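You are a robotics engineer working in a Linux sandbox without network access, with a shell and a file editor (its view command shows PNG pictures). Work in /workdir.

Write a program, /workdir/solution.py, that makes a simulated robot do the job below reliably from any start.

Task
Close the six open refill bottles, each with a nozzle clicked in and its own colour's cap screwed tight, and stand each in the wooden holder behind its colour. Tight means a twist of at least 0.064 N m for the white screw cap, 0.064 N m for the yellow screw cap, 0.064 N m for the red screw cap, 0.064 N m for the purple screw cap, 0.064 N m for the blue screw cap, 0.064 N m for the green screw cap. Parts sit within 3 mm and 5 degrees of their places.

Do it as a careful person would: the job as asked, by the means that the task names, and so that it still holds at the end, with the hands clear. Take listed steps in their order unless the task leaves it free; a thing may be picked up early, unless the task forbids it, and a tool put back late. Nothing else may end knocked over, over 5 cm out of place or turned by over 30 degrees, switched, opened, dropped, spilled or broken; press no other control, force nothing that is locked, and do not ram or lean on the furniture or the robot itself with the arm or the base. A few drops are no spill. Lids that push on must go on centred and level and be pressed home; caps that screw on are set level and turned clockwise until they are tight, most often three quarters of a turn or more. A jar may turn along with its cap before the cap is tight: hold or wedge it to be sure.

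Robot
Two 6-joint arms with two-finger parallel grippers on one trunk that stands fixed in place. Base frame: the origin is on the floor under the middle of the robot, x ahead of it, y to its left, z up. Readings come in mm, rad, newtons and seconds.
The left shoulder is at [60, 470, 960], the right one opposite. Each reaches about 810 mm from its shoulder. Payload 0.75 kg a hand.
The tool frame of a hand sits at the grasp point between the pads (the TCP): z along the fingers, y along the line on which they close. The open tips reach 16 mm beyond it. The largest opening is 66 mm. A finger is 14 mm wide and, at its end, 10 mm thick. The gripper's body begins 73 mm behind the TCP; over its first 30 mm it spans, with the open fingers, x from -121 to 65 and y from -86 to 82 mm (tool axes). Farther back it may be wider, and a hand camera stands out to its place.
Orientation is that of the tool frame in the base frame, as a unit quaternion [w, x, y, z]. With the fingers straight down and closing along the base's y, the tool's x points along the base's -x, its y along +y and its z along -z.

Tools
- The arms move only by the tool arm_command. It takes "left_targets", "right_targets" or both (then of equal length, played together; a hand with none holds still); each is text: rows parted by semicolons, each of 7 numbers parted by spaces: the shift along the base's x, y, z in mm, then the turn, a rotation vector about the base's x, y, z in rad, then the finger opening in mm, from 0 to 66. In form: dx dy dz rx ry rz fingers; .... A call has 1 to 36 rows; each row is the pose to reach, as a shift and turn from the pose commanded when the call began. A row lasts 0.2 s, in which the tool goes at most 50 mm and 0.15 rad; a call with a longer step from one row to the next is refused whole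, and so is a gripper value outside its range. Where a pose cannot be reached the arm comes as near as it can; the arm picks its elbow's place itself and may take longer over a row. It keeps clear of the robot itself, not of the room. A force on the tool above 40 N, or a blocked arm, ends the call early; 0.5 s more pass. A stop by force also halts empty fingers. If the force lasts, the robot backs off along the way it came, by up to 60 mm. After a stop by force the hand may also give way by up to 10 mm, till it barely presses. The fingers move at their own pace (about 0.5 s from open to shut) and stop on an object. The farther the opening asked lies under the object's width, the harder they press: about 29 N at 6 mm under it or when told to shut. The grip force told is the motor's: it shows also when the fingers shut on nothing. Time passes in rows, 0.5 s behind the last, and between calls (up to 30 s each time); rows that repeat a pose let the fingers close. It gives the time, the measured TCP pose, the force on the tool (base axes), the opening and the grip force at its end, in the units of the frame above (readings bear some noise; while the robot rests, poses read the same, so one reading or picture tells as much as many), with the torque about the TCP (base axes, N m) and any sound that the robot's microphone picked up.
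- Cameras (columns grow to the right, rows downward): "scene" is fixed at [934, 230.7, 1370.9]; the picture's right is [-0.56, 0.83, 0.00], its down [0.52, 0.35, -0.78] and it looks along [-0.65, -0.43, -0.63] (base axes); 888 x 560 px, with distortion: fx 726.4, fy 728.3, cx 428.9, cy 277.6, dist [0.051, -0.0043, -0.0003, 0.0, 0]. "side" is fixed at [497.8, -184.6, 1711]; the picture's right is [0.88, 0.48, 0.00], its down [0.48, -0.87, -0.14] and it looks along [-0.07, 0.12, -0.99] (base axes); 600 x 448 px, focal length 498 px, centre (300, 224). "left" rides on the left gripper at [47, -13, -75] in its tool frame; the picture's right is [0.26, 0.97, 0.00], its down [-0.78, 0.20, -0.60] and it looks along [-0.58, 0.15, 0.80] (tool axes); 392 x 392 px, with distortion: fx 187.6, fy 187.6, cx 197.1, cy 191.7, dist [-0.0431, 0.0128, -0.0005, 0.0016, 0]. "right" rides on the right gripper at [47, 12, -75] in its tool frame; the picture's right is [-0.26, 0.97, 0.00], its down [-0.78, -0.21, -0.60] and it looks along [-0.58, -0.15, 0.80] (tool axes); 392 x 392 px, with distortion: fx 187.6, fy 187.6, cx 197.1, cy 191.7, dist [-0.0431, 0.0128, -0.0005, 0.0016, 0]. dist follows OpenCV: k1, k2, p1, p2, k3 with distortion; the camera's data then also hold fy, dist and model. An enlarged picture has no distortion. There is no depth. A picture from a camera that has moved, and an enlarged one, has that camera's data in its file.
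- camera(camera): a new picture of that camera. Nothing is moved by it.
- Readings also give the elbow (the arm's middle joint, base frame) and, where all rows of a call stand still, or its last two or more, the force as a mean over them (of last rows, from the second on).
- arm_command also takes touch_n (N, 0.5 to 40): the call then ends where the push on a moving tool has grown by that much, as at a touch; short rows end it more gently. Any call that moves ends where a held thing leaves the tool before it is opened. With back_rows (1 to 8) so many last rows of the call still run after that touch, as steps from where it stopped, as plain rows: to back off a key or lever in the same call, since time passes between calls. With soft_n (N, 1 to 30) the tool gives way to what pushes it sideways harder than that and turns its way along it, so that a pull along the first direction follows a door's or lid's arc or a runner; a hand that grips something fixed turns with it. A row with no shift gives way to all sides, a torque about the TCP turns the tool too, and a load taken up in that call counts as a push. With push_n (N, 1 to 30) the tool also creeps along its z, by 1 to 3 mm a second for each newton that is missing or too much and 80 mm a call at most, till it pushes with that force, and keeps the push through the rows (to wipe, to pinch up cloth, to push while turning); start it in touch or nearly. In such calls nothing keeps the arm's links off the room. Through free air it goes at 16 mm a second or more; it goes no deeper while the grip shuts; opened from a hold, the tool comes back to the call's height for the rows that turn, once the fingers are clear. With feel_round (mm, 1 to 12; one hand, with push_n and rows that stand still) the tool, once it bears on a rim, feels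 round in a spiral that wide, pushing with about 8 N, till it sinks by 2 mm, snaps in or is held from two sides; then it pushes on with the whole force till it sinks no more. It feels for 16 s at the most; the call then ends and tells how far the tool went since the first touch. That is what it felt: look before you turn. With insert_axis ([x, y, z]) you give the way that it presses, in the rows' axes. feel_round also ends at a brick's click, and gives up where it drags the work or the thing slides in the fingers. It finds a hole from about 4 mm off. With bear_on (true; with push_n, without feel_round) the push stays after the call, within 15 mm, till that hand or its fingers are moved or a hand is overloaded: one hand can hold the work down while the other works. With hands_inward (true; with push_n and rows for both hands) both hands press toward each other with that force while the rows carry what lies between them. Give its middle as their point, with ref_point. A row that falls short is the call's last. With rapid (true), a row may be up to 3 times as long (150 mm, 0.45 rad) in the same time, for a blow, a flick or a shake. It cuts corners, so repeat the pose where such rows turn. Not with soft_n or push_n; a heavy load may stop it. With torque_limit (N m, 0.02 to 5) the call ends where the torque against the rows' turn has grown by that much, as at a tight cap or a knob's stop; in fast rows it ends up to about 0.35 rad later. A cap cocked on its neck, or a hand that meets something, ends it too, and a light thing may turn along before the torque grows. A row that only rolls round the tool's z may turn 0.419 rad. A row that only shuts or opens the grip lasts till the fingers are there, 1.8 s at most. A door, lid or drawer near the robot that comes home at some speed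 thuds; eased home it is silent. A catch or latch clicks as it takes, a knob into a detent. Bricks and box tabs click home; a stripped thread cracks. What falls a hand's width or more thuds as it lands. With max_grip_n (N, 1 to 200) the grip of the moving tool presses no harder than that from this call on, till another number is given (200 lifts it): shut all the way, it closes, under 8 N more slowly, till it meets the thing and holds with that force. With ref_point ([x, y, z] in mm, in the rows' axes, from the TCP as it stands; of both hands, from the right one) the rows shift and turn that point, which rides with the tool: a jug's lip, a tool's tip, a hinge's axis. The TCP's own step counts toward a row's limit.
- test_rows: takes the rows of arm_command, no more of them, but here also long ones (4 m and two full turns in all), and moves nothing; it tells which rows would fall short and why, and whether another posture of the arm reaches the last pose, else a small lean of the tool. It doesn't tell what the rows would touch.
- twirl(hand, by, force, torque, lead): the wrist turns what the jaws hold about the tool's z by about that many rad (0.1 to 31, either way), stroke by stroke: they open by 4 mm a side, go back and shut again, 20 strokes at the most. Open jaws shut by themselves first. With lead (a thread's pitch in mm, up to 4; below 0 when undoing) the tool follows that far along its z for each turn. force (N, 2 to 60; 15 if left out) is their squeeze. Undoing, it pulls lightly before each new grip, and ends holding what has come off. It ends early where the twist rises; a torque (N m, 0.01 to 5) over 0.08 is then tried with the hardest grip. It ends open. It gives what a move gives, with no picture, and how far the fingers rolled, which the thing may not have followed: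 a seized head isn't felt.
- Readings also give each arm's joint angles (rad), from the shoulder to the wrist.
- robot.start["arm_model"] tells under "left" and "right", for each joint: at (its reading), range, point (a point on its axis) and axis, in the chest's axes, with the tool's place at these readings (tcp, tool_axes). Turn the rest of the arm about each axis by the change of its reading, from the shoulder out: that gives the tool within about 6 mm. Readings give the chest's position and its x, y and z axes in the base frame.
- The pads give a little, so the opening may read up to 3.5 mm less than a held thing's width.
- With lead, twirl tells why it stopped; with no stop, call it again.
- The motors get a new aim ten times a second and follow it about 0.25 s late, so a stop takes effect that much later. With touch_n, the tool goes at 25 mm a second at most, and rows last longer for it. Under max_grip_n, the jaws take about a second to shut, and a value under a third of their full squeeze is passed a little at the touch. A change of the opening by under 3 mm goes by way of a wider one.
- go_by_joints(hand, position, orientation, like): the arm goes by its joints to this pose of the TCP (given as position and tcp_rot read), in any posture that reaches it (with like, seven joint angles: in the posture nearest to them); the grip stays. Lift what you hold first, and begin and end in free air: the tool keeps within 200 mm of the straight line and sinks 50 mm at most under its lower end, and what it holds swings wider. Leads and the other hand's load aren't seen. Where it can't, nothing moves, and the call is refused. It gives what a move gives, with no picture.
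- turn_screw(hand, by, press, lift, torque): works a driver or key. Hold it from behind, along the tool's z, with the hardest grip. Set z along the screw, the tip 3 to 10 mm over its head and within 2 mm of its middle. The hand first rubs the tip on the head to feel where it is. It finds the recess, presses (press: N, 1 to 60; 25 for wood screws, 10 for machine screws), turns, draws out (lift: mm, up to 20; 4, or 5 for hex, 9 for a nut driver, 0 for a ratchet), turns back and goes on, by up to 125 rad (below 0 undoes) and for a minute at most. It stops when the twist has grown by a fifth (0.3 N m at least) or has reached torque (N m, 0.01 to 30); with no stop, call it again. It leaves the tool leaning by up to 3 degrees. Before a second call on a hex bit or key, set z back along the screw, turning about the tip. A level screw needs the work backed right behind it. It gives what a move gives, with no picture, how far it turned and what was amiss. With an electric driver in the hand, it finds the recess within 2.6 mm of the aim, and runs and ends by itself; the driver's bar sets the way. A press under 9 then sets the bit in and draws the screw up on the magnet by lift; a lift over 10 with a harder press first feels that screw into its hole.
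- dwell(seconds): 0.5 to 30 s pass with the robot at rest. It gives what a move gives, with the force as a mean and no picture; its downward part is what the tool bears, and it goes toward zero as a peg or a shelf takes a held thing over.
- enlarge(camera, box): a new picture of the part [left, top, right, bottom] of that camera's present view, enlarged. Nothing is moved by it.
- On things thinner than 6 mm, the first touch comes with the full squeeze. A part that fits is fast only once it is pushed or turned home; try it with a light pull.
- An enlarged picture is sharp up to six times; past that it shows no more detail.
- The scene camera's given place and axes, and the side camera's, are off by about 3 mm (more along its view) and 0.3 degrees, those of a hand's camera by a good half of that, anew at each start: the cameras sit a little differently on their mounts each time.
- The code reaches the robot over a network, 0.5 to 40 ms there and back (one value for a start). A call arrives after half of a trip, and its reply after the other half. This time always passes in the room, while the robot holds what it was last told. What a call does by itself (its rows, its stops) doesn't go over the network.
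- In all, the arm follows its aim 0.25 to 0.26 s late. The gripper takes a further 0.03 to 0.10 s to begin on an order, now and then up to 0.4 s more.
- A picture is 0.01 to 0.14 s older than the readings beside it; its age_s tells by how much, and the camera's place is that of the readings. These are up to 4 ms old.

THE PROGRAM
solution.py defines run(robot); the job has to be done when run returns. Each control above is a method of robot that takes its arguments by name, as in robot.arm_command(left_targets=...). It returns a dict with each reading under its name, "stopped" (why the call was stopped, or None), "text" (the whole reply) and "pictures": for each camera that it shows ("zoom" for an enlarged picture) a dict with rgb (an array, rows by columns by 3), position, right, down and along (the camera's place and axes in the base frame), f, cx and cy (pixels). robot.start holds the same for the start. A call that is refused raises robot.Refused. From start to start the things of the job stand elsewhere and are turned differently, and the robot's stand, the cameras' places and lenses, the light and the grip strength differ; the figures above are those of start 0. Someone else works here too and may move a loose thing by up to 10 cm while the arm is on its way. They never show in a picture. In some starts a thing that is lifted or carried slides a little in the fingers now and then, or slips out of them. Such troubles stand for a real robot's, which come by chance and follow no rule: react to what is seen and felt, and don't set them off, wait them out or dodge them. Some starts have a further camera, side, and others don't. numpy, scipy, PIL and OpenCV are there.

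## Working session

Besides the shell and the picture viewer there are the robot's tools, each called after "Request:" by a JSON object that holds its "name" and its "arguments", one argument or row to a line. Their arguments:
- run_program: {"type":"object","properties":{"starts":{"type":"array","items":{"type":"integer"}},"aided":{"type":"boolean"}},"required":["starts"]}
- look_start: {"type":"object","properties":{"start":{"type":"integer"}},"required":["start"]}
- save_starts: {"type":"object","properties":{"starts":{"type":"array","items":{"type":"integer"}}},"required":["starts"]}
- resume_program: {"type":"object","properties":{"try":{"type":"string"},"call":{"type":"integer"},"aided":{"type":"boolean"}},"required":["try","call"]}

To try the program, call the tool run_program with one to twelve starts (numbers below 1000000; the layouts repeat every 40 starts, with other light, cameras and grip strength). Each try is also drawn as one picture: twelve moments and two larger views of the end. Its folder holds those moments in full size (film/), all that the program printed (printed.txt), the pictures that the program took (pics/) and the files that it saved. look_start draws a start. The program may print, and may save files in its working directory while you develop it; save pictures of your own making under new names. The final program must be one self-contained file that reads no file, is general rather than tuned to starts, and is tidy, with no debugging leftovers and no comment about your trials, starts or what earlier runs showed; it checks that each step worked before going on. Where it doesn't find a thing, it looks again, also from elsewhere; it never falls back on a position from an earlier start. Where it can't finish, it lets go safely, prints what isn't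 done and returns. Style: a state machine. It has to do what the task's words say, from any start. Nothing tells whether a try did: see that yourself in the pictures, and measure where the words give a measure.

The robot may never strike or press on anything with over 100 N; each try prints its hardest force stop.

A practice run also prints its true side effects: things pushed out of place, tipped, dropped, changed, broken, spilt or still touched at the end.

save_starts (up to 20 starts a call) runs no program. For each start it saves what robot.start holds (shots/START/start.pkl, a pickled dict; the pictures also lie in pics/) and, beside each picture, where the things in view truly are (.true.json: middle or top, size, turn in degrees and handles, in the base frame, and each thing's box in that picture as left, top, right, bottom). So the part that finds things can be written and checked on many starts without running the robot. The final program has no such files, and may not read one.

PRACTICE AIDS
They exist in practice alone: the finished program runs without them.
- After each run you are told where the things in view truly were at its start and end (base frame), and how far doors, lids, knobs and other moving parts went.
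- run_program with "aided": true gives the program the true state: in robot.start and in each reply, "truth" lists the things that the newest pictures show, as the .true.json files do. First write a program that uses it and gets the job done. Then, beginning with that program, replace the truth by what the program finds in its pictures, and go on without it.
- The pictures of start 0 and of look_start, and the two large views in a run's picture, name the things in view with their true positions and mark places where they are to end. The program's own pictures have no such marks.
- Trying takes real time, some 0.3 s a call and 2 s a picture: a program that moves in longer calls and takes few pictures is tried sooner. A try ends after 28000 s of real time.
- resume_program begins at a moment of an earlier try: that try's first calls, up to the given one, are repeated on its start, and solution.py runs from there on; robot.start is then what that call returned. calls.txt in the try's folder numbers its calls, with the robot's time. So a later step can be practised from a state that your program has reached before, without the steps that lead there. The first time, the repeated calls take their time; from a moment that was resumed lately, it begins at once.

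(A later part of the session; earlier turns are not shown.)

```bash
cd /workdir; cat src/p1_geometry.py src/p2_shapes.py src/p3_belief.py
```

```text
import collections
import itertools

import cv2
import numpy as np
from scipy.optimize import linear_sum_assignment
from scipy.spatial import ConvexHull
from scipy.spatial.transform import Rotation

# ---------------------------------------------------------------------------
# Geometry. Lengths are in mm, angles in rad; a pose is (position, axes).
# ---------------------------------------------------------------------------

X, Y, Z = np.eye(3)
DOWN = np.diag([-1.0, 1.0, -1.0])
TABLE = 750.0


def unit(v):
    return v / np.maximum(np.linalg.norm(v, axis=-1, keepdims=True), 1e-12)


def norm(v):
    return np.linalg.norm(v, axis=-1)


def turn(vector):
    """Rotation matrix of a rotation vector."""
    return cv2.Rodrigues(np.array(vector, float))[0]


def turn_of(axes):
    """Rotation vector of a rotation matrix."""
    return Rotation.from_matrix(axes).as_rotvec()


def swing(start, end):
    """The least rotation that takes one direction to another."""
    normal = np.cross(start, end)
    if norm(normal) < 1e-9:
        normal = np.cross(start, [0.6, 0.8, 0.1]) * 1e-9
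    return turn(unit(normal) * np.arctan2(norm(normal), start @ end))


def compose(outer, inner):
    return outer[0] + (outer[1] @ inner[0][..., None])[..., 0], outer[1] @ inner[1]


def invert(pose):
    return -pose[1].T @ pose[0], pose[1].T


def place(pose, points):
    return points @ pose[1].T + pose[0]


def gap(pose, origin):
    """Shift and turn that lead from origin to pose."""
    return np.r_[pose[0] - origin[0], turn_of(pose[1] @ origin[1].T)]


def shifted(pose, shift):
    return pose[0] + shift, pose[1]


def corners(xs, ys, zs):
    return np.array(list(itertools.product(xs, ys, zs)), float)


class Block:
    """A convex body, given by its corners."""

    def __init__(self, points):
        self.points = np.array(points, float)
        self.middle = self.points.mean(0)
        self.extent = norm(self.points - self.middle).max()
        self.planes = np.unique(ConvexHull(self.points).equations.round(5), axis=0)

    def distance(self, points):
        return (points @ self.planes[:, :3].T + self.planes[:, 3]).max(-1)

    def hides(self, points, eye, margin):
        """Which of the points does the body, grown by margin, hide from the eye?"""
        near = self.planes[:, :3] @ eye + self.planes[:, 3] - margin
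        rate = (points - eye) @ self.planes[:, :3].T
        cross = -near / np.where(abs(rate) < 1e-9, 1e-9, rate)
        enter = np.where(rate < 0, cross, 0).max(-1)
        return enter < np.where(rate < 0, 1, cross).min(-1).clip(max=1)


# ---------------------------------------------------------------------------
# The robot's build. Joint angles of the left arm are mirrored to the right's.
# ---------------------------------------------------------------------------

SIDES = ("left", "right")
SHOULDER = {"left": np.array([60.0, 470.0, 960.0]), "right": np.array([60.0, -470.0, 960.0])}
JOINT_SIGN = {"left": np.array([-1, 1, 1, -1, 1, -1]), "right": np.ones(6)}
JOINT_AXES = (Z, Y, Y, Z, Y, Z)
LINKS = np.array([[0, 0, 0], [59.55, 0, 300], [0, 0, 300], [0, 0, 0], [0, 0, 0], [0, 0, 199.7]])
JOINT_LOW = np.array([-3.05, -1.81, 0.28, -2.2, 0.12, -3.05])
JOINT_HIGH = np.array([3.05, 1.3, 3.1, 2.2, 2.2, 3.05])
MASSES = ((1, 0.8, (20, 0, 210)), (2, 0.8, (0, 0, 120)), (3, 0.41, (0, 0, -50)),
          (4, 0.115, (0, 0, 45)), (5, 0.6, (-12, 0, 95)))
OPEN = 66.0

BLADE = Block([[8.5, 0, 15], [-1.7, 0, 15], [8.5, 2, 15], [-1.7, 2, 15],
               [19, 5.5, -39], [19, 24, -39], [-21, 5.5, -39], [-21, 24, -39]])
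KNUCKLE = Block([[19, 5.5, -38], [19, 25, -38], [-21, 5.5, -38], [-21, 25, -38],
                 [26, 6.5, -48], [26, 28, -48], [-28, 6.5, -54], [-28, 28, -54],
                 [26, 7, -58], [26, 28, -58], [-19, 8, -73], [-19, 28, -73],
                 [19, 8, -68], [19, 28, -68]])
PALM = (Block(corners((-30, 30), (-86, 86), (-103, -73))),
        Block(corners((-121, -30), (-35, 35), (-150, -80))),
        Block(corners((-35, 35), (-45, 45), (-230, -103))))
LENS = Block(corners((30, 66), (-31, 31), (-103, -70)))
UPPER_ARM = Block(corners((-35, 75), (-45, 45), (-40, 330)))
FOREARM = Block(corners((-30, 30), (-45, 45), (-30, 330)))
BASE = Block(corners((-300, 182), (-620, 620), (765, 835)))


def chain(side, joints):
    """Poses of the six links, and of the tool."""
    poses, point, axes = [], SHOULDER[side], np.eye(3)
    for angle, axis, link in zip(joints, JOINT_AXES, LINKS):
        axes = axes @ turn(axis * angle)
        poses.append((point, axes))
        point = point + axes @ link
    return poses + [(point, axes)]


def forward(side, joints):
    return chain(side, joints)[-1]


def jacobian(side, joints):
    """Shift and turn of the tool for each joint's turn."""
    *links, (tool, _) = chain(side, joints)
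    axes = np.array([link[1] @ axis for link, axis in zip(links, JOINT_AXES)])
    return np.c_[np.cross(axes, tool - np.array([link[0] for link in links])), axes].T


def inverse(side, pose):
    """Joint angles for one or many tool poses, with the elbow up; NaN out of reach."""
    wrist = pose[0] - pose[1] @ LINKS[5] - SHOULDER[side]
    upper, fore = norm(LINKS[1]), norm(LINKS[2])
    kink = np.arctan2(LINKS[1, 0], LINKS[1, 2])
    cosine = (norm(wrist) ** 2 - upper ** 2 - fore ** 2) / (2 * upper * fore)
    bend = np.arccos(np.where(abs(cosine) > 1, np.nan, cosine))
    lean = (np.arctan2(norm(wrist[..., :2]), wrist[..., 2]) - kink
            - np.arctan2(fore * np.sin(bend), upper + fore * cosine))
    out, pitch = unit(wrist * [1, 1, 0]), (lean + bend + kink)[..., None]
    rest = np.stack([out * np.cos(pitch) - Z * np.sin(pitch), np.cross(Z, out),
                     out * np.sin(pitch) + Z * np.cos(pitch)], -2) @ pose[1]
    return np.stack([np.arctan2(out[..., 1], out[..., 0]), lean, bend + kink,
                     np.arctan2(rest[..., 1, 2], rest[..., 0, 2]), np.arccos(np.clip(rest[..., 2, 2], -1, 1)),
                     np.arctan2(rest[..., 2, 1], -rest[..., 2, 0])], -1)


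def gravity_torque(side, joints):
    links = chain(side, joints)
    torque = np.zeros(6)
    for index, mass, centre in MASSES:
        point = place(links[index], np.array(centre, float))
        for joint in range(1, index + 1):
            origin, axes = links[joint]
            axis, lever = axes @ JOINT_AXES[joint], point - origin
            torque[joint] += 9.81e-3 * mass * (lever[0] * axis[1] - lever[1] * axis[0])
    return torque


def finger_parts(opening):
    """The fingers' bodies, each with its (mirrored) pose in the tool frame."""
    return [(block, (Y * sign * opening / 2, np.diag([1.0, sign, 1.0])))
            for sign in (-1, 1) for block in (BLADE, KNUCKLE)]


def hand_parts(opening):
    return finger_parts(opening) + [(block, (np.zeros(3), np.eye(3))) for block in PALM]


# ---------------------------------------------------------------------------
# The shapes of the job's things. Each stands on its origin, z up.
# ---------------------------------------------------------------------------

class Lathe:
    """A solid of revolution: (radius, height) pairs from foot to top.

    Rings are further edges seen from above; slant is how far its top dips when it lies.
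    """

    def __init__(self, profile, rings=(), slant=0.0):
        self.profile = np.array(profile, float)
        self.rings, self.slant = rings, slant
        self.radius, self.top = self.profile.max(0)
        self.middle = Z * (self.profile[0, 1] + self.top) / 2
        self.extent = np.hypot(self.radius, self.top - self.middle[2])
        self.heights = np.maximum.accumulate(self.profile[:, 1]) + np.arange(len(profile)) * 1e-6

    def radius_at(self, height):
        return np.interp(height, self.heights, self.profile[:, 0], 0, 0)

    def lying(self, heading):
        """The pose in which it lies on the table, with its middle over the origin."""
        axes = turn(Z * heading) @ turn(Y * (np.pi / 2 + self.slant))
        height = (self.profile @ [np.cos(self.slant), np.sin(self.slant)]).max()
        return Z * (TABLE + height) - axes @ self.middle * [1, 1, 0], axes

    def hides(self, points, eye, margin=-0.25):
        """Which of the points does the solid, grown by margin, hide from the eye?"""
        rays = unit(eye - points)
        nearest = ((self.middle - points) * rays).sum(1)
        steps = (nearest[:, None] + np.linspace(-1, 1, 48) * self.extent).clip(min=0.8)
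        probes = points[:, None] + rays[:, None] * steps[..., None]
        height = probes[..., 2]
        within = np.hypot(probes[..., 0], probes[..., 1]) < self.radius_at(height) + margin
        return (within & (height > self.heights[0] + 0.25) & (height < self.top - 0.25)).any(1)

    def outline(self, eye, step):
        """Points, tangents and outward normals of the edges that the eye sees."""
        profile, away, bearing = self.profile, norm(eye[:2]) + 1e-6, np.arctan2(eye[1], eye[0])
        runs = np.diff(profile, axis=0)
        along = unit(runs)
        normals = np.c_[along[:, 1], -along[:, 0]]
        rows = []

        def add(at, angles, tangent, normal):
            rows.append(np.column_stack(np.broadcast_arrays(at[0], at[1], angles, *tangent, *normal)))

        def circle(radius):
            count = max(8, int(2 * np.pi * radius / step))
            return (np.arange(count) + 0.5) * 2 * np.pi / count

        for i, (radius, height) in enumerate(profile[:-1]):
            if normals[i, 0] > 1e-3:
                cosine = (radius - normals[i, 1] * (eye[2] - height) / normals[i, 0]) / away
                if abs(cosine) < 1:
                    count = max(1, round(norm(runs[i]) / step))
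                    at = profile[i] + np.outer((np.arange(count) + 0.5) / count, runs[i])
                    for sign in (-1, 1):
                        add(at.T, sign * np.arccos(cosine), (*along[i], 0), normals[i])
            if i and along[i - 1] @ normals[i] > 0:
                angles = circle(radius)
                facing = [n[0] * (away * np.cos(angles) - radius) + n[1] * (eye[2] - height) > 0
                          for n in normals[i - 1:i + 1]]
                add(profile[i], angles[facing[0] != facing[1]], (0, 0, 1), normals[i - 1] + normals[i])
        for ring in self.rings:
            if eye[2] > ring[1]:
                add(ring, circle(ring[0]), (0, 0, 1), (-1, 0))
        radius, height, angle, out, up, around, normal_out, normal_up = np.concatenate(rows).T
        radial = np.c_[np.cos(angle + bearing), np.sin(angle + bearing), 0 * angle]
        points = radial * radius[:, None] + np.outer(height, Z)
        tangents = radial * out[:, None] + np.outer(up, Z) + np.cross(Z, radial) * around[:, None]
        normals = radial * normal_out[:, None] + np.outer(normal_up, Z)
        seen = ~self.hides(points, eye)
        return points[seen], tangents[seen], normals[seen]

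    def balls(self):
        """Centres and radii of balls that fill the solid, for clearance checks."""
        heights = np.arange(self.heights[0] + 2, self.top, 3.0)
        radii = np.minimum(self.radius_at(heights), self.top - heights + 1)
        return np.outer(heights, Z), radii


class Rack:
    """The holder: x points from its labels to its holes, y along it."""
    half = np.array([27.0, 138.0, 0.0])
    top = 24.0
    floor = 5.0
    holes = np.c_[np.full(6, 6.0), (np.arange(6) - 2.5) * 45, np.full(6, 24.0)]
    hole_radius = 16.2
    labels = holes - X * 25.1
    label_half = np.array([5.6, 15.0, 0.0])
    middle = Z * 12
    extent = 142.0
    block = Block(corners((-27, 27), (-138, 138), (0, 24)))

    def hides(self, points, eye, margin=-0.25):
        return self.block.hides(points, eye, margin)

    def outline(self, eye, step):
        """Points, tangents and normals of the rims of the top, the labels and the holes."""
        rows = []
        for centre, half in [(Z * self.top, self.half)] + [(at, self.label_half) for at in self.labels]:
            for normal, tangent in ((X, Y), (-X, Y), (Y, X), (-Y, X)):
                length = half @ tangent - 1.5
                for run in np.linspace(-length, length, max(2, int(length / step))):
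                    rows.append([centre + normal * half + tangent * run, tangent, normal])
        for angle in np.linspace(0, 2 * np.pi, max(12, int(80 / step)), endpoint=False):
            radial = np.array([np.cos(angle), np.sin(angle), 0])
            rows += [[hole + radial * self.hole_radius, np.cross(Z, radial), -radial] for hole in self.holes]
        return np.array(rows).transpose(1, 0, 2)

    def balls(self):
        centres = corners(np.linspace(-23, 23, 7), np.linspace(-134, 134, 35), (20,))
        return centres, np.full(len(centres), 4.5)


BODY = [[0, 0], [12, 0], [13.4, 0.7], [14, 2], [14, 49.3], [13.4, 52.5], [11, 54.9], [8, 55.9], [7.45, 56.5]]
NECK = [[7.45, 70]]
PLUG = [[0, 0], [4.4, 0], [5.5, 2.5], [5.5, 7.9]]
SPOUT = [[7.3, 7.9], [7.3, 9.4], [6.0, 9.5], [6.0, 18.2], [2.45, 22.5], [1.3, 30.8], [0, 30.8]]
SHELL = [[12.3, 0], [13.3, 1.2], [13.2, 5], [12.7, 5.5], [12.3, 22], [11.2, 24.5], [6.9, 30],
         [6.2, 36], [4.9, 39], [0, 40.3]]
MOUTH = 70.0
NOZZLE_SEAT = MOUTH - PLUG[-1][1]
CAP_REST, CAP_SEAT = 62.2, 56.7
NOZZLE_FOOT = TABLE + 5.4


def raised(profile, height):
    return [[radius, z + height] for radius, z in profile]


BOTTLE = Lathe(BODY + NECK + [[0, MOUTH]], rings=[(5.6, MOUTH), BODY[-1]])
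NOZZLE = Lathe(PLUG + SPOUT, slant=0.14)
RACKED_NOZZLE = Lathe([[0, PLUG[-1][1]]] + SPOUT)
CAP = Lathe([[0, 0]] + SHELL, slant=0.05)
PLUGGED_BOTTLE = Lathe(BODY + NECK + raised(SPOUT[1:], NOZZLE_SEAT), rings=[BODY[-1]])
CLOSED_BOTTLE = Lathe(BODY[:-1] + raised(SHELL, CAP_SEAT))
HOLDER = Rack()


# ---------------------------------------------------------------------------
# What is known of the world: one Kalman filter over the arms' reading errors,
# the cameras' mounts and the poses of the things, fed by outlines in pictures.
# ---------------------------------------------------------------------------

class Belief:
    """The filter's mean and covariance, handed out in slices."""

    def __init__(self):
        self.mean, self.cov = np.zeros(0), np.zeros((0, 0))

    def claim(self, count):
        start = len(self.mean)
        self.mean, self.cov = np.pad(self.mean, (0, count)), np.pad(self.cov, (0, count))
        return slice(start, start + count)

    def restart(self, part, sigma):
        self.mean[part] = self.cov[part] = self.cov[:, part] = 0
        self.loosen(part, sigma)

    def loosen(self, part, sigma):
        self.cov[part, part] += np.diag(np.square(sigma))

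    def fade(self, part, sigma, keep):
        self.mean[part] *= keep
        self.cov[part] *= keep
        self.cov[:, part] *= keep
        self.loosen(part, np.multiply(sigma, np.sqrt(1 - keep ** 2)))


def spread(shift, angle):
    return np.r_[np.broadcast_to(shift, 3), np.broadcast_to(angle, 3)]


def carried(slope, lever):
    """The slope of a pose, carried over to a point that is fixed to it."""
    return np.r_[slope[:3] + np.cross(slope[3:].T, lever).T, slope[3:]]


class Frame:
    """An uncertain pose, in the base frame or riding on a parent."""

    def __init__(self, belief, pose, sigma, parent=None):
        self.belief, self.part = belief, belief.claim(6)
        self.restart(pose, sigma, parent)

    def restart(self, pose, sigma, parent=None):
        self.origin, self.parent = pose, parent
        self.belief.restart(self.part, sigma)

    def local(self):
        error = self.belief.mean[self.part]
        return self.origin[0] + error[:3], turn(error[3:]) @ self.origin[1]

    def pose(self):
        return compose(self.parent.pose(), self.local()) if self.parent else self.local()

    def slope(self):
        """How the pose in the base frame changes with the filter's state."""
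        slope, axes = np.zeros((6, len(self.belief.mean))), np.eye(3)
        if self.parent:
            axes = self.parent.pose()[1]
            slope = carried(self.parent.slope(), axes @ self.local()[0])
        slope[:, self.part] = np.kron(np.eye(2), axes)
        return slope

    def hand_over(self, parent, sigma):
        """From now on ride on another parent (None: rest in the room)."""
        belief, pose, slope = self.belief, self.pose(), self.slope()
        if parent:
            outer = parent.pose()
            slope = np.kron(np.eye(2), outer[1].T) @ (slope - carried(parent.slope(), pose[0] - outer[0]))
            pose = compose(invert(outer), pose)
        cross = slope @ belief.cov
        belief.cov[self.part], belief.cov[:, self.part] = cross, cross.T
        belief.cov[self.part, self.part] = cross @ slope.T
        belief.mean[self.part] = 0
        belief.loosen(self.part, sigma)
        self.origin, self.parent = pose, parent


class Thing(Frame):
    """A part of the job: placed once it has been found, and seen until pictures lack it."""

    def __init__(self, belief, kind, colour, shape):
        super().__init__(belief, (np.zeros(3), np.eye(3)), np.zeros(6))
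        self.kind, self.colour, self.shape = kind, colour, shape
        self.placed = self.seen = False
        self.witnesses, self.misses = [], 0

    def __str__(self):
        return self.kind if self.kind in ("nozzle", "holder") else f"{self.colour} {self.kind}"

    def middle(self):
        return place(self.pose(), self.shape.middle)

    def whole(self):
        """Its shape with nothing of it sunk in the tray."""
        return NOZZLE if self.shape is RACKED_NOZZLE else self.shape

    def lean(self):
        return np.arccos(np.clip(self.pose()[1][2, 2], -1, 1))

    def held(self):
        return isinstance(self.parent, Arm)

    def play(self):
        """How far it may have been nudged, or have slid in the fingers."""
        if self.held():
            return spread([2.5, 0.2, 2.5], [0.01, 0.07, 0.01])
        if self.parent:
            return spread([1.5, 1.5, 0.5] if self.kind == "bottle" else [0.3, 0.3, 1.5], [0.02, 0.02, 0])
        return spread([3, 3, 0], [0, 0, 0.015 if self.kind == "holder" else 0.15 * (self.lean() > 0.7)])

    def turn_up(self, pose, sigma):
        """It has been found anew, by itself on the bench."""
        self.restart(pose, sigma)
        self.placed = self.seen = True
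        self.witnesses, self.misses = [], 0

    def loosen(self, sigma):
        self.belief.loosen(self.part, sigma)

    def confirm(self, eye):
        """A picture from this place shows it where it is thought to be."""
        self.seen, self.misses = True, 0
        if all(unit(eye - self.middle()) @ way < 0.96 for way in self.witnesses):
            self.witnesses.append(unit(eye - self.middle()))

    def miss(self):
        """A picture that should show it does not."""
        self.misses += 1
        self.seen &= self.misses < min(2, len(self.witnesses))
```

```bash
cd /workdir; cat src/p3c_views.py src/p4_arm.py
```

```text
# ---------------------------------------------------------------------------
# Pictures, and the outlines that things make in them.
# ---------------------------------------------------------------------------

HUES = {"red": (5, 22), "yellow": (55, 22), "green": (122, 42), "blue": (213, 26), "purple": (266, 34)}
COLOURS = (*HUES, "white")
STILL = np.zeros((1, 1, 2))


def ramp(value, low, high):
    return np.clip((value - low) / (high - low), 0, 1)


def balanced(rgb):
    """The picture without the cast that its grey parts show."""
    top = rgb.max(2)
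    grey = rgb[(rgb.min(2) > 0.62 * top) & (top > 40) & (top < 200)]
    if len(grey) < 100:
        return rgb
    cast = np.median(grey / grey.mean(1, keepdims=True), 0)
    return np.clip(rgb * cast ** (ramp(rgb.min(2, keepdims=True), 170, 250) - 1), 0, 255).astype(np.float32)


def tint(rgb, colour):
    """How much each pixel is of a colour, from 0 to 1."""
    hue, saturation, value = cv2.split(cv2.cvtColor(rgb / 255, cv2.COLOR_RGB2HSV))
    if colour == "white":
        coloured = np.max([tint(rgb, other) for other in HUES], 0)
        return (1 - coloured) * ramp(saturation, 0.36, 0.22) * ramp(value, 0.12, 0.25)
    middle, width = HUES[colour]
    depth = ramp(saturation + 0.15 * ramp(value, 0.85, 1) * (colour == "yellow"), 0.22, 0.4)
    return ramp(abs((hue - middle + 180) % 360 - 180), width, 0.6 * width) * depth * ramp(value, 0.05, 0.15)


def grain(rgb):
    """The direction of the edges, as a vector of twice its angle and of a length under 1."""
    across, down = (cv2.Sobel(rgb, -1, 1 - k, k) / 8 for k in (0, 1))
    uu, vv, uv = (across ** 2).sum(2), (down ** 2).sum(2), (across * down).sum(2)
    return cv2.GaussianBlur(np.dstack([uu - vv, 2 * uv]) / (uu + vv + 40)[..., None], (0, 0), 0.6)


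def sample(image, pixels):
    return cv2.remap(image, pixels.astype(np.float32), None, cv2.INTER_LINEAR)


def lattice(reach, step):
    """A square grid of plane offsets."""
    run = np.arange(-int(reach / step), int(reach / step) + 1) * step
    return np.dstack(np.meshgrid(run, run))


class View:
    """A picture with its camera."""

    def __init__(self, picture, camera):
        self.camera, self.rgb = camera, np.ascontiguousarray(picture["rgb"])
        self.size = np.array(self.rgb.shape[1::-1])
        self.focal = np.array([picture["f"], picture.get("fy", picture["f"])], float)
        self.centre = np.array([picture["cx"], picture["cy"]], float) - 0.5
        self.lens = np.array(picture.get("dist", np.zeros(5)), float)
        self.smooth = cv2.GaussianBlur(self.rgb.astype(np.float32), (0, 0), 0.7)
        self.layers = {}
        self.aim()

    def aim(self):
        self.eye, self.axes = self.camera.pose()

    def pixels(self, points):
        local = (points - self.eye) @ self.axes
        depth = np.maximum(local[..., 2], 1.0)
        u, v = local[..., 0] / depth, local[..., 1] / depth
        if self.lens.any():
            k1, k2, p1, p2, k3 = self.lens
            r2 = np.minimum(u * u + v * v, 3)
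            gain = 1 + r2 * (k1 + r2 * (k2 + r2 * k3))
            u, v = (u * gain + 2 * p1 * u * v + p2 * (r2 + 2 * u * u),
                    v * gain + p1 * (r2 + 2 * v * v) + 2 * p2 * u * v)
        return np.stack([u, v], -1) * self.focal + self.centre

    def scale(self, point):
        """Pixels to a millimetre at a point."""
        return self.focal[0] / max((point - self.eye) @ self.axes[:, 2], 1.0)

    def contains(self, pixels, margin=3):
        return ((pixels > margin) & (pixels < self.size - 1 - margin)).all(-1)

    def layer(self, name, shrink):
        """The picture at a smaller size: as it is ("rgb"), its "grain", or the tint of a colour."""
        if (name, shrink) not in self.layers:
            if name == "rgb":
                small = cv2.resize(self.rgb.astype(np.float32), None, None, 1 / shrink, 1 / shrink, cv2.INTER_AREA)
                image = balanced(cv2.GaussianBlur(small, (0, 0), 0.6))
            else:
                rgb = self.layer("rgb", shrink)
                image = grain(rgb) if name == "grain" else tint(rgb, name)
            self.layers[name, shrink] = image
        return self.layers[name, shrink]

    def probe(self, name, pixels, scale):
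        """A layer's values at pixels, made as coarse as suits things of this scale."""
        shrink = 1.5 ** max(0, round(np.log(scale / 1.3) / np.log(1.5)))
        return sample(self.layer(name, shrink), (pixels + 0.5) / shrink - 0.5)

    def edges(self, pixels, normals, reach):
        """Offset and strength of the likeliest edge along each normal."""
        steps = np.arange(-np.ceil(reach) - 1.5, np.ceil(reach) + 1.6, 0.5)
        line = sample(self.smooth, np.clip(pixels[:, None] + normals[:, None] * steps[:, None], 0, self.size - 1))
        contrast, steps = norm(line[:, 4:] - line[:, :-4]), steps[2:-2]
        before, here, after = contrast[:, :-2], contrast[:, 1:-1], contrast[:, 2:]
        peak = (here >= after) & (here > before)
        best = np.argmax(np.sqrt(here) * peak * np.exp(-0.5 * (steps[1:-1] / reach) ** 2), 1)
        before, here, after, peak = (a[np.arange(len(best)), best] for a in (before, here, after, peak))
        nudge = 0.25 * (before - after) / np.minimum(before - 2 * here + after, -1e-6)
        return steps[1:-1][best] + nudge * peak, here * peak


class Outline:
    """The visible part of the outline that a shape at a pose has in a view."""

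    def __init__(self, view, shape, colour, pose, screens=(), step=2.0):
        self.view, self.shape, self.colour, self.pose = view, shape, colour, pose
        self.scale = view.scale(place(pose, shape.middle))
        points, tangents, normals = shape.outline(place(invert(pose), view.eye), step)
        world = place(pose, points)
        pixels = view.pixels(world)
        seen = view.contains(pixels)
        for screen, at, margin in screens:
            if seen.any():
                back = invert(at)
                seen[seen] = ~screen.hides(place(back, world[seen]), place(back, view.eye), margin)
        self.share, self.points, self.world, self.spots = seen.mean(), points[seen], world[seen], pixels[seen]
        run = unit(self.motion(tangents[seen] @ pose[1].T))
        across = run[:, ::-1] * [1, -1]
        outward = (self.motion(normals[seen] @ pose[1].T) * across).sum(1)
        self.normals = across * np.where(outward < 0, -1, 1)[:, None]
        self.rates = np.stack([self.motion(axis) for axis in np.eye(3)], -1)

    def motion(self, direction):
        """How fast the points move in the picture as they move along a direction."""
        return (self.view.pixels(self.world + 0.05 * direction) - self.spots) / 0.05

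    def likeness(self, colour, offsets=STILL):
        """How surely the inside is of a colour, for each row of pixel offsets."""
        inside = self.spots + offsets - self.normals * max(2.2 * self.scale, 1.8)
        share = self.view.probe(colour, inside, self.scale).mean(1)
        return ramp(share, 0.55, 0.85) if colour == "white" else ramp(share, 0.05, 0.3)

    def scores(self, offsets=STILL):
        """How well the outline suits edges and colour, for each row of pixel offsets."""
        (u, v), field = self.normals.T, self.view.probe("grain", self.spots + offsets, self.scale)
        edges = field.reshape(len(field), -1) @ np.c_[u * u - v * v, 2 * u * v].ravel().astype(np.float32) / len(u)
        return edges * self.likeness(self.colour, offsets) if self.colour else edges

    def level_scores(self, shifts):
        """The scores for level shifts of the shape."""
        return self.scores(np.tensordot(shifts, self.rates[..., :2], (1, 2)))

    def slide(self, reach):
        """The best score, and its pose, within a level shift of this reach."""
        shifts = lattice(reach, 0.75).reshape(-1, 2)
        scores = self.level_scores(shifts)
        return scores.max(), shifted(self.pose, np.r_[shifts[scores.argmax()], 0])


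class Trace(Outline):
    """A thing's outline, tied to the filter's state."""

    def __init__(self, view, thing, screens):
        step = max(0.8, 2.5 / view.scale(thing.middle()))
        super().__init__(view, thing.shape, None if thing.held() else thing.colour, thing.pose(), screens, step)
        self.thing, self.coarse = thing, max(1.0, self.scale / 3)
        rates = np.einsum("ni,nij->nj", self.normals, self.rates)
        self.rows = np.c_[rates, np.cross(self.world - self.pose[0], rates)]
        self.slope = thing.slope() - carried(view.camera.slope(), self.pose[0] - view.eye)

    def pixels(self):
        return self.view.pixels(place(self.thing.pose(), self.points))

    def strayed(self):
        """Does the outline suit the picture much better a few millimetres off?"""
        shifts = lattice(7 * self.scale, self.coarse).reshape(-1, 1, 2)
        scores = self.scores(shifts + self.pixels() - self.spots)
        here = scores[norm(shifts[:, 0]) < 1.5 * self.coarse].max()
        return self.share > 0.3 and len(self.points) > 20 and scores.max() > max(0.3, here + 0.1)

    def doubt(self, cov):
        """Standard deviation of the outline's place in the picture, in pixels."""
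        local = self.slope @ cov @ self.slope.T
        return np.sqrt(np.einsum("ni,ij,nj->n", self.rows, local, self.rows).max())

    def evidence(self, offsets, weights, blur):
        """Information on the filter's state from outline offsets that share errors of pose and size."""
        rows = np.c_[self.rows, np.full(len(offsets), self.scale)]
        matrix, vector = rows.T @ (rows * weights[:, None]), rows.T @ (weights * offsets)
        shared = 0.08 + blur / self.scale
        damp = np.linalg.inv(np.eye(7) + matrix * np.r_[spread(shared, 0.003), shared] ** 2)
        return self.slope.T @ (damp @ matrix)[:6, :6] @ self.slope, self.slope.T @ (damp @ vector)[:6]


# ---------------------------------------------------------------------------
# An arm: its readings, their errors, and moves that allow for soft joints.
# ---------------------------------------------------------------------------

SOFTNESS = np.array([3.0, 2.3, 2.1, 20.0, 6.0, 20.0]) * 1e-3
GIVE = np.array([3.0, 2.6, 3.8, 20.0, 8.0, 0.0]) * 1e-6
FRICTION = np.array([2.0, 5.0, 4.0, 1.5, 2.0, 2.0]) * 1e-3
LOAD_FRICTION = np.array([0, 1.2, 0, 0, 0, 0]) * 1e-3
ERROR_PRIOR = np.r_[0.05, 0.03, 0.03, 0.05, 0.05, 0.05, 9, 9, 4, 0.012, 0.012, 0.012]
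SLACK = spread(0.5, 0.002)


class Trouble(Exception):
    """A step did not work out."""


def camera_pose(picture):
    axes = np.c_[picture["right"], picture["down"], picture["along"]]
    return np.array(picture["position"], float), Rotation.from_matrix(axes).as_matrix()


class Arm:
    def __init__(self, robot, side, belief):
        self.robot, self.side, self.belief = robot, side, belief
        self.errors, self.slack = belief.claim(12), belief.claim(6)
        belief.restart(self.errors, ERROR_PRIOR)
        belief.restart(self.slack, SLACK)
        self.joints = None
        self.read(robot.start)
        self.mount = compose(invert(forward(side, self.joints)), camera_pose(robot.start["pictures"][side]))
        self.camera = Frame(belief, self.mount, spread(1.2, 0.003), self)
        self.command, self.heading, self.opening = self.joints + self.lag(self.joints, 0), np.zeros(6), OPEN

    def read(self, reply):
        side = self.side
        w, *xyz = reply[side + "_tcp_rot"]
        pose = np.array(reply[side + "_position"], float), Rotation.from_quat([*xyz, w]).as_matrix()
        joints = np.delete(reply[side + "_joint angles"], 2) * JOINT_SIGN[side]
        weights = 1 / spread(0.08, 0.0007)
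        matrix = np.r_[jacobian(side, joints) * weights[:, None], np.eye(6) / 0.0006]
        misfit = np.r_[gap(pose, forward(side, joints)) * weights, np.zeros(6)]
        joints = joints + np.linalg.lstsq(matrix, misfit, rcond=None)[0]
        if self.joints is not None:
            self.belief.fade(self.slack, SLACK, np.exp(-norm(joints - self.joints) / 1.5))
        self.joints, self.stopped = joints, reply.get("stopped")
        self.snapped = "snap" in reply.get("text", "").partition("heard")[2]
        self.force, self.moment = np.array(reply[side + "_force"]), np.array(reply[side + "_moment"])
        self.width, self.squeeze = reply[side + "_grip_width"], reply[side + "_grasp_force"]

    def sighted(self, picture):
        """A hand picture tells where the arm was when it was taken."""
        joints = inverse(self.side, compose(camera_pose(picture), invert(self.mount)))
        if abs(joints - self.joints).max() < 0.02:
            self.joints = joints

    def footing(self):
        """The true pose of the frame in which the readings are reckoned."""
        errors = self.belief.mean[self.errors]
        axes = turn(errors[9:])
        return SHOULDER[self.side] + errors[6:9] - axes @ SHOULDER[self.side], axes

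    def pose(self, joints=None):
        """Where the tool truly is at these joint readings."""
        joints = self.joints if joints is None else joints
        slack = self.belief.mean[self.slack]
        point, axes = compose(self.footing(), forward(self.side, joints + self.belief.mean[self.errors][:6]))
        return point + slack[:3], turn(slack[3:]) @ axes

    def bodies(self, fingers_only=False):
        """The arm's blocks with their poses."""
        tool = self.pose()
        parts = finger_parts(self.width) if fingers_only else hand_parts(self.width)
        links = chain(self.side, self.joints)
        limbs = [] if fingers_only else [(UPPER_ARM, links[1]), (FOREARM, links[2])]
        return [(block, compose(tool, at)) for block, at in parts] + limbs

    def slope(self):
        slope = np.zeros((6, len(self.belief.mean)))
        by_joints = jacobian(self.side, self.joints + self.belief.mean[self.errors][:6])
        by_footing = carried(np.eye(6), self.pose()[0] - SHOULDER[self.side])
        slope[:, self.errors] = np.c_[np.kron(np.eye(2), self.footing()[1]) @ by_joints, by_footing]
        slope[:, self.slack] = np.eye(6)
        return slope

    def solve(self, pose, margin=0.0):
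        """The joint readings at which the tool truly has one or many poses; NaN where it cannot."""
        slack = self.belief.mean[self.slack]
        pose = compose(invert(self.footing()), (pose[0] - slack[:3], turn(-slack[3:]) @ pose[1]))
        joints = inverse(self.side, pose) - self.belief.mean[self.errors][:6]
        fits = ((joints > JOINT_LOW + margin) & (joints < JOINT_HIGH - margin)).all(-1, keepdims=True)
        return np.where(fits, joints, np.nan)

    def lag(self, joints, heading):
        """How far the command must lead joints that move this way."""
        torque = gravity_torque(self.side, joints)
        return -SOFTNESS * torque + heading * (FRICTION + LOAD_FRICTION * abs(torque))

    def send(self, commands, opening=None, **options):
        """Play joint commands as rows; tells whether they ran to their end."""
        self.opening = self.opening if opening is None else opening
        for first in range(0, len(commands), 36):
            origin, batch = forward(self.side, self.command), commands[first:first + 36]
            rows = "; ".join(" ".join(f"{value:.5f}" for value in (*gap(forward(self.side, joints), origin),
                                                                   self.opening)) for joints in batch)
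            reply = self.robot.arm_command(**{self.side + "_targets": rows}, **options)
            self.read(reply)
            self.command = batch[-1]
            if self.stopped or abs(self.command - self.lag(self.joints, 0) - self.joints).max() > 0.12:
                self.command, self.heading = self.joints + self.lag(self.joints, 0), np.zeros(6)
                return False
        return True

    def divide(self, start, end, pace, spin):
        """Joint commands from start to end in steps that a row can take."""
        for count in itertools.count(1):
            steps = np.linspace(start, end, count + 1)
            poses = [forward(self.side, joints) for joints in steps]
            gaps = np.array([gap(b, a) for a, b in zip(poses, poses[1:])])
            if norm(gaps[:, :3]).max() < pace and norm(gaps[:, 3:]).max() < spin:
                return list(steps[1:])

    def follow(self, path, opening=None, pace=40.0, spin=0.13, **options):
        """Lead the joints through these readings, ahead by their sag and friction."""
        start = last = self.joints
        commands, offset = [self.command], self.command - start - self.lag(start, self.heading)
        for joints in path:
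            change = joints - last
            wanted = np.sign(change) * np.where(abs(change) > 0.01, 1.0, 0.8)
            reverses = (abs(change) > 5e-4) & (wanted * (wanted - self.heading) > 0)
            self.heading, last = np.where(reverses, wanted, self.heading), joints
            commands += self.divide(commands[-1], joints + offset + self.lag(joints, self.heading), pace, spin)
        done = self.send(commands[1:], opening, **options)
        moved = (self.joints - start) * self.heading > 5e-4
        self.heading = np.where(moved, np.sign(self.heading), self.heading)
        return done

    def push(self, shift, force, roll=0.0):
        """Shift and turn the tool by a little, and make it bear down with a force."""
        rates = jacobian(self.side, self.joints)
        change = np.linalg.solve(rates, shift) - GIVE * rates[2] * 0.8 * (force - self.force[2])
        change[5] += roll
        self.heading = np.zeros(6)
        return self.send(self.divide(self.command, self.command + change, 6, 0.14))

    def grip(self, opening, **options):
        return self.send([self.command], opening, **options)

    def line(self, pose):
        """Joint readings along the straight way to a pose."""
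        start = self.pose()
        way = gap(pose, start)
        count = int(max(norm(way[:3]) / 30, norm(way[3:]) / 0.11)) + 1
        path = [self.solve((start[0] + way[:3] * part, turn(way[3:] * part) @ start[1]))
                for part in np.linspace(0, 1, count + 1)[1:]]
        if np.isnan(path).any():
            raise Trouble(f"the {self.side} arm cannot reach that far")
        return path

    def glide(self, pose, **options):
        return self.follow(self.line(pose), **options)

    def near(self, pose, tolerance):
        miss = gap(self.pose(), pose)
        return norm(miss[:3] * [1, 1, 0.55]) < tolerance and norm(miss[3:]) < 0.02

    def settle(self, pose, tolerance):
        """Glide to a pose and correct until the tool is within the tolerance, or nearly so."""
        for attempt in range(8):
            if self.near(pose, tolerance * (1 + 0.08 * attempt)):
                break
            if not self.glide(pose):
                return False
        return True
```

```bash
cd /workdir; cat src/p5_sight.py src/p6_find.py
```

```text
# ---------------------------------------------------------------------------
# The world as the program knows it, and how pictures keep that up to date.
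# ---------------------------------------------------------------------------

class World:
    def __init__(self, robot):
        self.robot, self.belief = robot, Belief()
        self.arms = {side: Arm(robot, side, self.belief) for side in SIDES}
        self.cameras = {side: arm.camera for side, arm in self.arms.items()}
        self.lenses = {}
        for name, picture in robot.start["pictures"].items():
            if name not in SIDES:
                self.cameras[name] = Frame(self.belief, camera_pose(picture), spread(3.5, 0.005))
            self.lenses[name] = View(picture, self.cameras[name])
        self.fixed = [name for name in self.cameras if name not in SIDES]
        self.holder = Thing(self.belief, "holder", None, HOLDER)
        self.bottles = {colour: Thing(self.belief, "bottle", colour, BOTTLE) for colour in COLOURS}
        self.caps = {colour: Thing(self.belief, "cap", colour, CAP) for colour in COLOURS}
        nozzles = [Thing(self.belief, "nozzle", "white", RACKED_NOZZLE) for _ in COLOURS]
        self.things = [self.holder, *self.bottles.values(), *self.caps.values(), *nozzles]

    def placed(self):
        return [thing for thing in self.things if thing.placed]

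    def riders(self, carrier, kind=None):
        return [thing for thing in self.things if thing.parent is carrier and kind in (None, thing.kind)]

    def held(self):
        return [thing for thing in self.things if thing.held()]

    def missing(self):
        """The things that have to be sought; what rides on a bottle is found with it."""
        return [thing for thing in self.things if not thing.seen and thing.parent in (None, self.holder)]

    def plug(self, bottle):
        """The nozzle in a bottle is now one with it."""
        self.things.remove(self.riders(bottle)[0])
        bottle.shape = PLUGGED_BOTTLE

    def close(self, bottle):
        """The cap on a bottle is now one with it."""
        self.things.remove(self.caps[bottle.colour])
        bottle.shape = CLOSED_BOTTLE

    def picture(self, name, centre=None, radius=None):
        """A new view from a camera: the whole, or enlarged round a point."""
        if centre is None:
            picture = self.robot.camera(camera=name)["pictures"][name]
        else:
            lens = self.lenses[name]
            lens.aim()
            half = lens.size * np.clip(radius * lens.scale(centre) / lens.size[1], 1 / 12, 0.49)
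            middle = np.clip(lens.pixels(centre), half, lens.size - half)
            box = [round(value) for value in np.r_[middle - half, middle + half]]
            picture = self.robot.enlarge(camera=name, box=box)["pictures"]["zoom"]
        if name in SIDES:
            self.arms[name].sighted(picture)
        return View(picture, self.cameras[name])

    def robot_screens(self, view):
        """The robot's blocks that a camera may see, with their poses and margins."""
        found = [(BASE, (np.zeros(3), np.eye(3)), 5.0)]
        for arm in self.arms.values():
            own = arm.camera is view.camera
            found += [(block, at, 1.0 if own else 3.0) for block, at in arm.bodies(fingers_only=own)]
        return [(block, at, margin) for block, at, margin in found
                if block.distance(place(invert(at), view.eye)) > margin]

    def screens(self, view, middle, extent, but=None):
        """Whatever may stand between a camera and a body."""
        found = [(other.shape, other.pose(), -0.25 if other is self.holder else 0.5)
                 for other in self.things if other.seen and other is not but]
        ray = unit(middle - view.eye)
        return [(shape, at, margin) for shape, at, margin in found + self.robot_screens(view)
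                if norm(np.cross(place(at, shape.middle) - view.eye, ray)) < 1.3 * (shape.extent + extent)]

    def traces(self, view, things):
        view.aim()
        found = []
        for thing in things:
            middle, extent = thing.middle(), thing.shape.extent
            ahead = (middle - view.eye) @ view.axes[:, 2] > 0.5 * norm(middle - view.eye)
            if ahead and view.contains(view.pixels(middle), -extent * view.scale(middle)):
                trace = Trace(view, thing, self.screens(view, middle, extent, thing))
                if len(trace.points) >= 8 and trace.share > 0.15:
                    found.append(trace)
        return found

    def adjust(self, prior, findings, blur=0.15):
        """One step of the iterated filter; returns the covariance that it would leave."""
        belief, count = self.belief, len(prior)
        matrix, vector = np.zeros((count, count)), np.zeros(count)
        for trace, offsets, weights in findings:
            more_matrix, more_vector = trace.evidence(offsets, weights, blur)
            matrix, vector = matrix + more_matrix, vector + more_vector
        cov = np.linalg.solve(np.eye(count) + belief.cov @ matrix, belief.cov)
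        belief.mean[:] = prior + cov @ (vector + matrix @ (belief.mean - prior))
        return (cov + cov.T) / 2

    def observe(self, view, things=None):
        """Fit the things' outlines to a view; returns each trace with how well it fits."""
        prior, cov = self.belief.mean.copy(), self.belief.cov
        things = things or self.placed()
        traces = self.traces(view, things)
        firm = [trace for trace in traces if trace.thing.seen]
        if len(firm) > 2 and np.median([trace.doubt(cov) for trace in firm]) > 4:
            cov = self.adjust(prior, common_leads(firm, cov), blur=2.0)
            traces = self.traces(view, things)
        for _ in range(2):
            if any(trace.doubt(cov) > 1.2 * trace.coarse for trace in traces):
                leads = [lead for trace in traces for lead in own_lead(trace, cov)]
                cov = self.adjust(prior, leads, blur=0.8)
                traces = self.traces(view, things)
        fits = {}
        for reach in (4, 3, 3, 2, 2):
            view.aim()
            findings = []
            for trace in traces:
                reach_here = reach * trace.coarse
                offsets, strength = view.edges(trace.pixels(), trace.normals, reach_here)
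                weights = np.minimum(strength / 40, 1) / (1 + (offsets / (0.3 * reach_here)) ** 2)
                fits[trace] = np.mean((abs(offsets) < 0.9 * trace.coarse) & (strength > 12))
                if reach == 2:
                    fits[trace] *= ramp(trace.scores((trace.pixels() - trace.spots)[None])[0], 0.1, 0.25)
                if reach > 2 or fits[trace] > GOOD_FIT:
                    findings.append((trace, offsets, weights / trace.coarse ** 2))
            cov = self.adjust(prior, findings)
        self.belief.cov = cov
        view.aim()
        return fits

    def study(self, view):
        """Learn from a view where things are, and whether they are still there; returns those that it shows."""
        mean, cov, shown = self.belief.mean.copy(), self.belief.cov, set()
        fits = self.observe(view)
        strays = [trace.thing for trace, fit in fits.items() if fit < 0.6 and trace.strayed()]
        if strays:
            self.belief.mean, self.belief.cov = mean, cov
            for thing in strays:
                thing.loosen(thing.play())
            fits = self.observe(view)
        for trace, fit in fits.items():
            if fit > GOOD_FIT:
                trace.thing.confirm(view.eye)
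                shown.add(trace.thing)
            elif fit < POOR_FIT and trace.share > 0.6 and trace.scale > 0.6:
                trace.thing.miss()
        return shown

    def study_closely(self, names, things, radius):
        """Study enlarged pictures from those of the cameras that have some of the things in sight."""
        shown = set()
        for name in names:
            if self.traces(self.lenses[name], things):
                shown |= self.study(self.picture(name, np.mean([thing.middle() for thing in things], 0), radius))
        return shown


GOOD_FIT, POOR_FIT = 0.45, 0.2


def lead(trace, shift, score):
    """A coarse finding: the outline as a whole lies this many pixels off."""
    count = len(trace.points)
    return [(trace, trace.normals @ shift, np.full(count, 4 * score / count / trace.coarse ** 2))] * (score > 0.25)


def own_lead(trace, cov):
    """Seek an outline as far from its place as the doubt allows."""
    doubt = max(trace.doubt(cov), trace.coarse)
    shifts = lattice(3.5 * doubt, max(trace.coarse, doubt / 6)).reshape(-1, 2)
    scores = trace.scores(shifts[:, None])
    best = np.argmax(scores - 0.012 * (norm(shifts) / doubt) ** 2)
    return lead(trace, shifts[best], float(scores[best]))


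def common_leads(traces, cov):
    """Seek many outlines that are all off by about the same shift."""
    reach = 3.5 * np.median([trace.doubt(cov) for trace in traces])
    grid = lattice(reach, max(1.5, reach / 40))
    shifts, slack = grid.reshape(-1, 2), len(grid) // 12 * 2 + 3
    maps = [trace.scores(shifts[:, None]).clip(min=0).reshape(grid.shape[:2]) for trace in traces]
    votes = sum(cv2.dilate(scores ** 2, np.ones((slack, slack))) * (0.3 if trace.colour == "white" else 1)
                for trace, scores in zip(traces, maps))
    near = abs(shifts - shifts[cv2.GaussianBlur(votes, (0, 0), 1).argmax()]).max(1) < reach * slack / len(grid)
    leads = []
    for trace, scores in zip(traces, maps):
        best = np.argmax(scores.ravel() * near)
        leads += lead(trace, shifts[best], float(scores.ravel()[best]))
    return leads


# ---------------------------------------------------------------------------
# Finding things whose place is not known.
# ---------------------------------------------------------------------------

BENCH = np.dstack(np.meshgrid(np.arange(200, 800, 2.0), np.arange(-520, 520, 2.0), indexing="ij"))


def bench_points(height):
    return np.dstack([BENCH, np.full(BENCH.shape[:2], float(height))])


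def peaks(scores, spacing, least, most):
    """Indices of the highest local maxima of a map."""
    scores = scores.astype(np.float32)
    found = np.argwhere((scores >= cv2.dilate(scores, np.ones((spacing, spacing)))) & (scores > least))
    return sorted(map(tuple, found), key=lambda index: -scores[index])[:most]


def find_holder(world, view):
    """Score and pose of the likeliest row of six round holes."""
    points = bench_points(TABLE + HOLDER.top)
    pixels = view.pixels(points)
    inside = view.contains(pixels)
    if not inside.any():
        return 0, None
    scale = view.scale(points[inside].mean(0))
    field = view.probe("grain", pixels, scale)
    along_x, along_y = np.gradient(pixels, axis=(0, 1))
    radius, rings = HOLDER.hole_radius / 2, 0
    for angle in np.linspace(0, 2 * np.pi, 24, endpoint=False):
        u, v = unit(along_y * np.cos(angle) - along_x * np.sin(angle)).transpose(2, 0, 1)
        match = (field[..., 0] * (v * v - u * u) - field[..., 1] * 2 * u * v) * inside
        rings = rings + moved(match, radius * np.cos(angle), radius * np.sin(angle)) / 24
    rings, found = cv2.dilate(rings, np.ones((2, 2))), []
    for yaw in np.arange(-np.pi / 2, np.pi / 2, 0.025):
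        row = sum(moved(rings, -run * np.sin(yaw) / 2, run * np.cos(yaw) / 2) for run in HOLDER.holes[:, 1])
        found.append((row.max(), yaw, points.reshape(-1, 3)[row.argmax()] - Z * HOLDER.top))
    _, yaw, middle = max(found, key=lambda entry: entry[0])
    poses = [(middle - turn(Z * angle) @ X * HOLDER.holes[0, 0], turn(Z * angle))
             for half in (0, np.pi) for angle in yaw + half + np.linspace(-0.03, 0.03, 5)]
    screens = world.screens(view, middle, HOLDER.extent, world.holder)
    outlines = [Outline(view, HOLDER, None, pose, screens, 4.0) for pose in poses]
    return max([outline.slide(5) for outline in outlines if outline.share > 0.5],
               key=lambda entry: entry[0], default=(0, None))


def moved(image, rows, columns):
    """The image as seen from this far down and to the right."""
    shift = np.array([[1, 0, -columns], [0, 1, -rows]], float)
    return cv2.warpAffine(image.astype(np.float32), shift, image.shape[::-1])


def taken(world, view):
    """A mask of the pixels that belong to the robot or to things already seen."""
    mask = np.zeros(view.size[::-1], np.float32)
    for thing in world.things:
        if thing.seen and (thing.middle() - view.eye) @ view.axes[:, 2] > 30:
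            centres, radii = thing.shape.balls()
            for pixel, radius in zip(view.pixels(place(thing.pose(), centres)), radii * view.scale(thing.middle())):
                cv2.circle(mask, (round(pixel[0]), round(pixel[1])), round(radius), 1, -1)
    for block, at, _ in world.robot_screens(view):
        points = place(at, block.points)
        if ((points - view.eye) @ view.axes[:, 2]).mean() > 0:
            cv2.fillConvexPoly(mask, cv2.convexHull(view.pixels(points).clip(-9000, 9000).astype(np.int32)), 1)
    return mask


def standing(shape):
    """The shape and pose, over the origin, that a thing has on the bench or in the tray."""
    return [(RACKED_NOZZLE, (Z * NOZZLE_FOOT, np.eye(3))) if shape is NOZZLE else (shape, (Z * TABLE, np.eye(3)))]


def fallen(shape):
    return [(shape, shape.lying(heading)) for heading in np.linspace(0, 2 * np.pi, 20, endpoint=False)]


def candidates(view, options, allowed, mask):
    """Scores, poses and shapes of the places where one of the stances suits the edges."""
    shape, pose = options[0]
    points = bench_points(place(pose, shape.middle)[2])
    pixels = view.pixels(points)
    allowed = allowed & view.contains(pixels) & (sample(mask, pixels) < 0.5)
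    if not allowed.any():
        return []
    busy = norm(view.probe("grain", pixels, view.scale(points[allowed].mean(0)))) * (1 - sample(mask, pixels))
    allowed &= cv2.GaussianBlur(busy, (0, 0), shape.radius / 2) > 0.1
    scores = np.zeros((len(options), *allowed.shape))
    for row, column in np.unique(np.argwhere(allowed) // 30, axis=0) * 30:
        cells = np.argwhere(allowed[row:row + 30, column:column + 30]) + (row, column)
        spots = BENCH[tuple(cells.T)]
        for layer, (shape, pose) in zip(scores, options):
            outline = Outline(view, shape, None, shifted(pose, np.r_[spots.mean(0), 0]))
            if outline.share > 0.5:
                layer[tuple(cells.T)] = outline.level_scores(spots - spots.mean(0))
    found = []
    for index in peaks(scores.max(0), 5, 0.25, 30):
        shape, pose = options[scores[(slice(None), *index)].argmax()]
        outline = Outline(view, shape, None, shifted(pose, np.r_[BENCH[index], 0]))
        if outline.share > 0.5:
            found.append((*outline.slide(3), shape))
    return found


def overlaps(shape, pose, other):
    centres, radii = shape.balls()
    other_centres, other_radii = other.shape.balls()
    distances = norm(place(pose, centres)[:, None] - place(other.pose(), other_centres))
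    return (distances - radii[:, None] - other_radii).min() < -2


def find_parts(world, view, missing, allowed, lying):
    """Look for the bottles, caps and nozzles that are missing; returns those found."""
    mask, offers, found = taken(world, view), [], []
    guises = {thing: CLOSED_BOTTLE if world.riders(thing, "cap") else thing.whole() for thing in missing}
    for shape in dict.fromkeys(guises.values()):
        for options in (standing(shape), fallen(shape))[:1 + lying]:
            offers += [(*offer, shape) for offer in candidates(view, options, allowed, mask)]
    for _, pose, shape, whole in sorted(offers, key=lambda offer: -offer[0] * offer[2].extent ** 0.3):
        if any(other.seen and overlaps(shape, pose, other) for other in world.things):
            continue
        outline = Outline(view, shape, None, pose, world.screens(view, place(pose, shape.middle), shape.extent))
        inner = outline.spots - outline.normals * 2 * outline.scale
        if outline.share < 0.5 or sample(mask, inner[None]).mean() > 0.5:
            continue
        colour = max(COLOURS, key=outline.likeness)
        alike = [thing for thing in missing if guises[thing] is whole and thing.colour == colour and not thing.seen]
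        if alike and outline.scores() * outline.likeness(colour) > (0.55 if colour == "white" else 0.45):
            thing = min(alike, key=lambda other: norm(other.pose()[0] - pose[0]))
            thing.shape = shape if whole is NOZZLE else thing.shape
            upright = spread([6, 6, 2.5 if whole is NOZZLE else 0.1], 0)
            thing.turn_up(pose, upright if pose[1][2, 2] > 0.9 else spread([6, 6, 1], [0.04, 0.04, 0.15]))
            found.append(thing)
            mask = taken(world, view)
    return found


def bareness(world, view):
    """Where a view shows the bench at all, and where it shows it bare."""
    points = bench_points(TABLE)
    pixels = view.pixels(points)
    ahead = (points - view.eye) @ view.axes[:, 2] > 0.5 * norm(points - view.eye)
    shown = ahead & view.contains(pixels) & (sample(cv2.dilate(taken(world, view), np.ones((7, 7))), pixels) < 0.5)
    if not shown.any():
        return shown, shown
    rgb = view.probe("rgb", pixels, view.scale(points[shown].mean(0)))
    top = rgb.max(2)
    grey = (top - rgb.min(2) < 0.22 * top + 6) & (top < 225)
    rough = norm(rgb - cv2.GaussianBlur(rgb, (0, 0), 2.5)) > 8 + 0.12 * top
    return shown, shown & grey & ~rough


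def label_samples(world, view):
    """For each of the holder's labels, the sum of red, green and blue in a view, and the count."""
    pose, sums = world.holder.pose(), np.zeros((6, 4))
    patch = corners((-3, 0, 3), np.linspace(-11, 11, 7), (0,))
    for index, centre in enumerate(HOLDER.labels):
        points = place(pose, centre + patch)
        shown = view.contains(view.pixels(points))
        for screen, at, margin in world.screens(view, points.mean(0), 16, world.holder):
            shown &= ~screen.hides(place(invert(at), points), place(invert(at), view.eye), margin + 1)
        if shown.sum() > 8:
            rgb = view.probe("rgb", view.pixels(points[shown])[None], view.scale(points[0]))[0]
            sums[index] = np.r_[np.median(rgb, 0), 1]
    return sums


def label_order(sums):
    """Which hole belongs to each colour: the match that best explains how the labels differ."""
    pure = np.array([np.cos(np.radians(hue - np.array([0, 120, 240]))) for hue, _ in HUES.values()] + [0 * Z])
    holes, colours = linear_sum_assignment(-(sums[:, :3] / np.maximum(sums[:, 3:], 1)) @ pure.T)
    return {COLOURS[colour]: hole for hole, colour in zip(holes, colours)}
```

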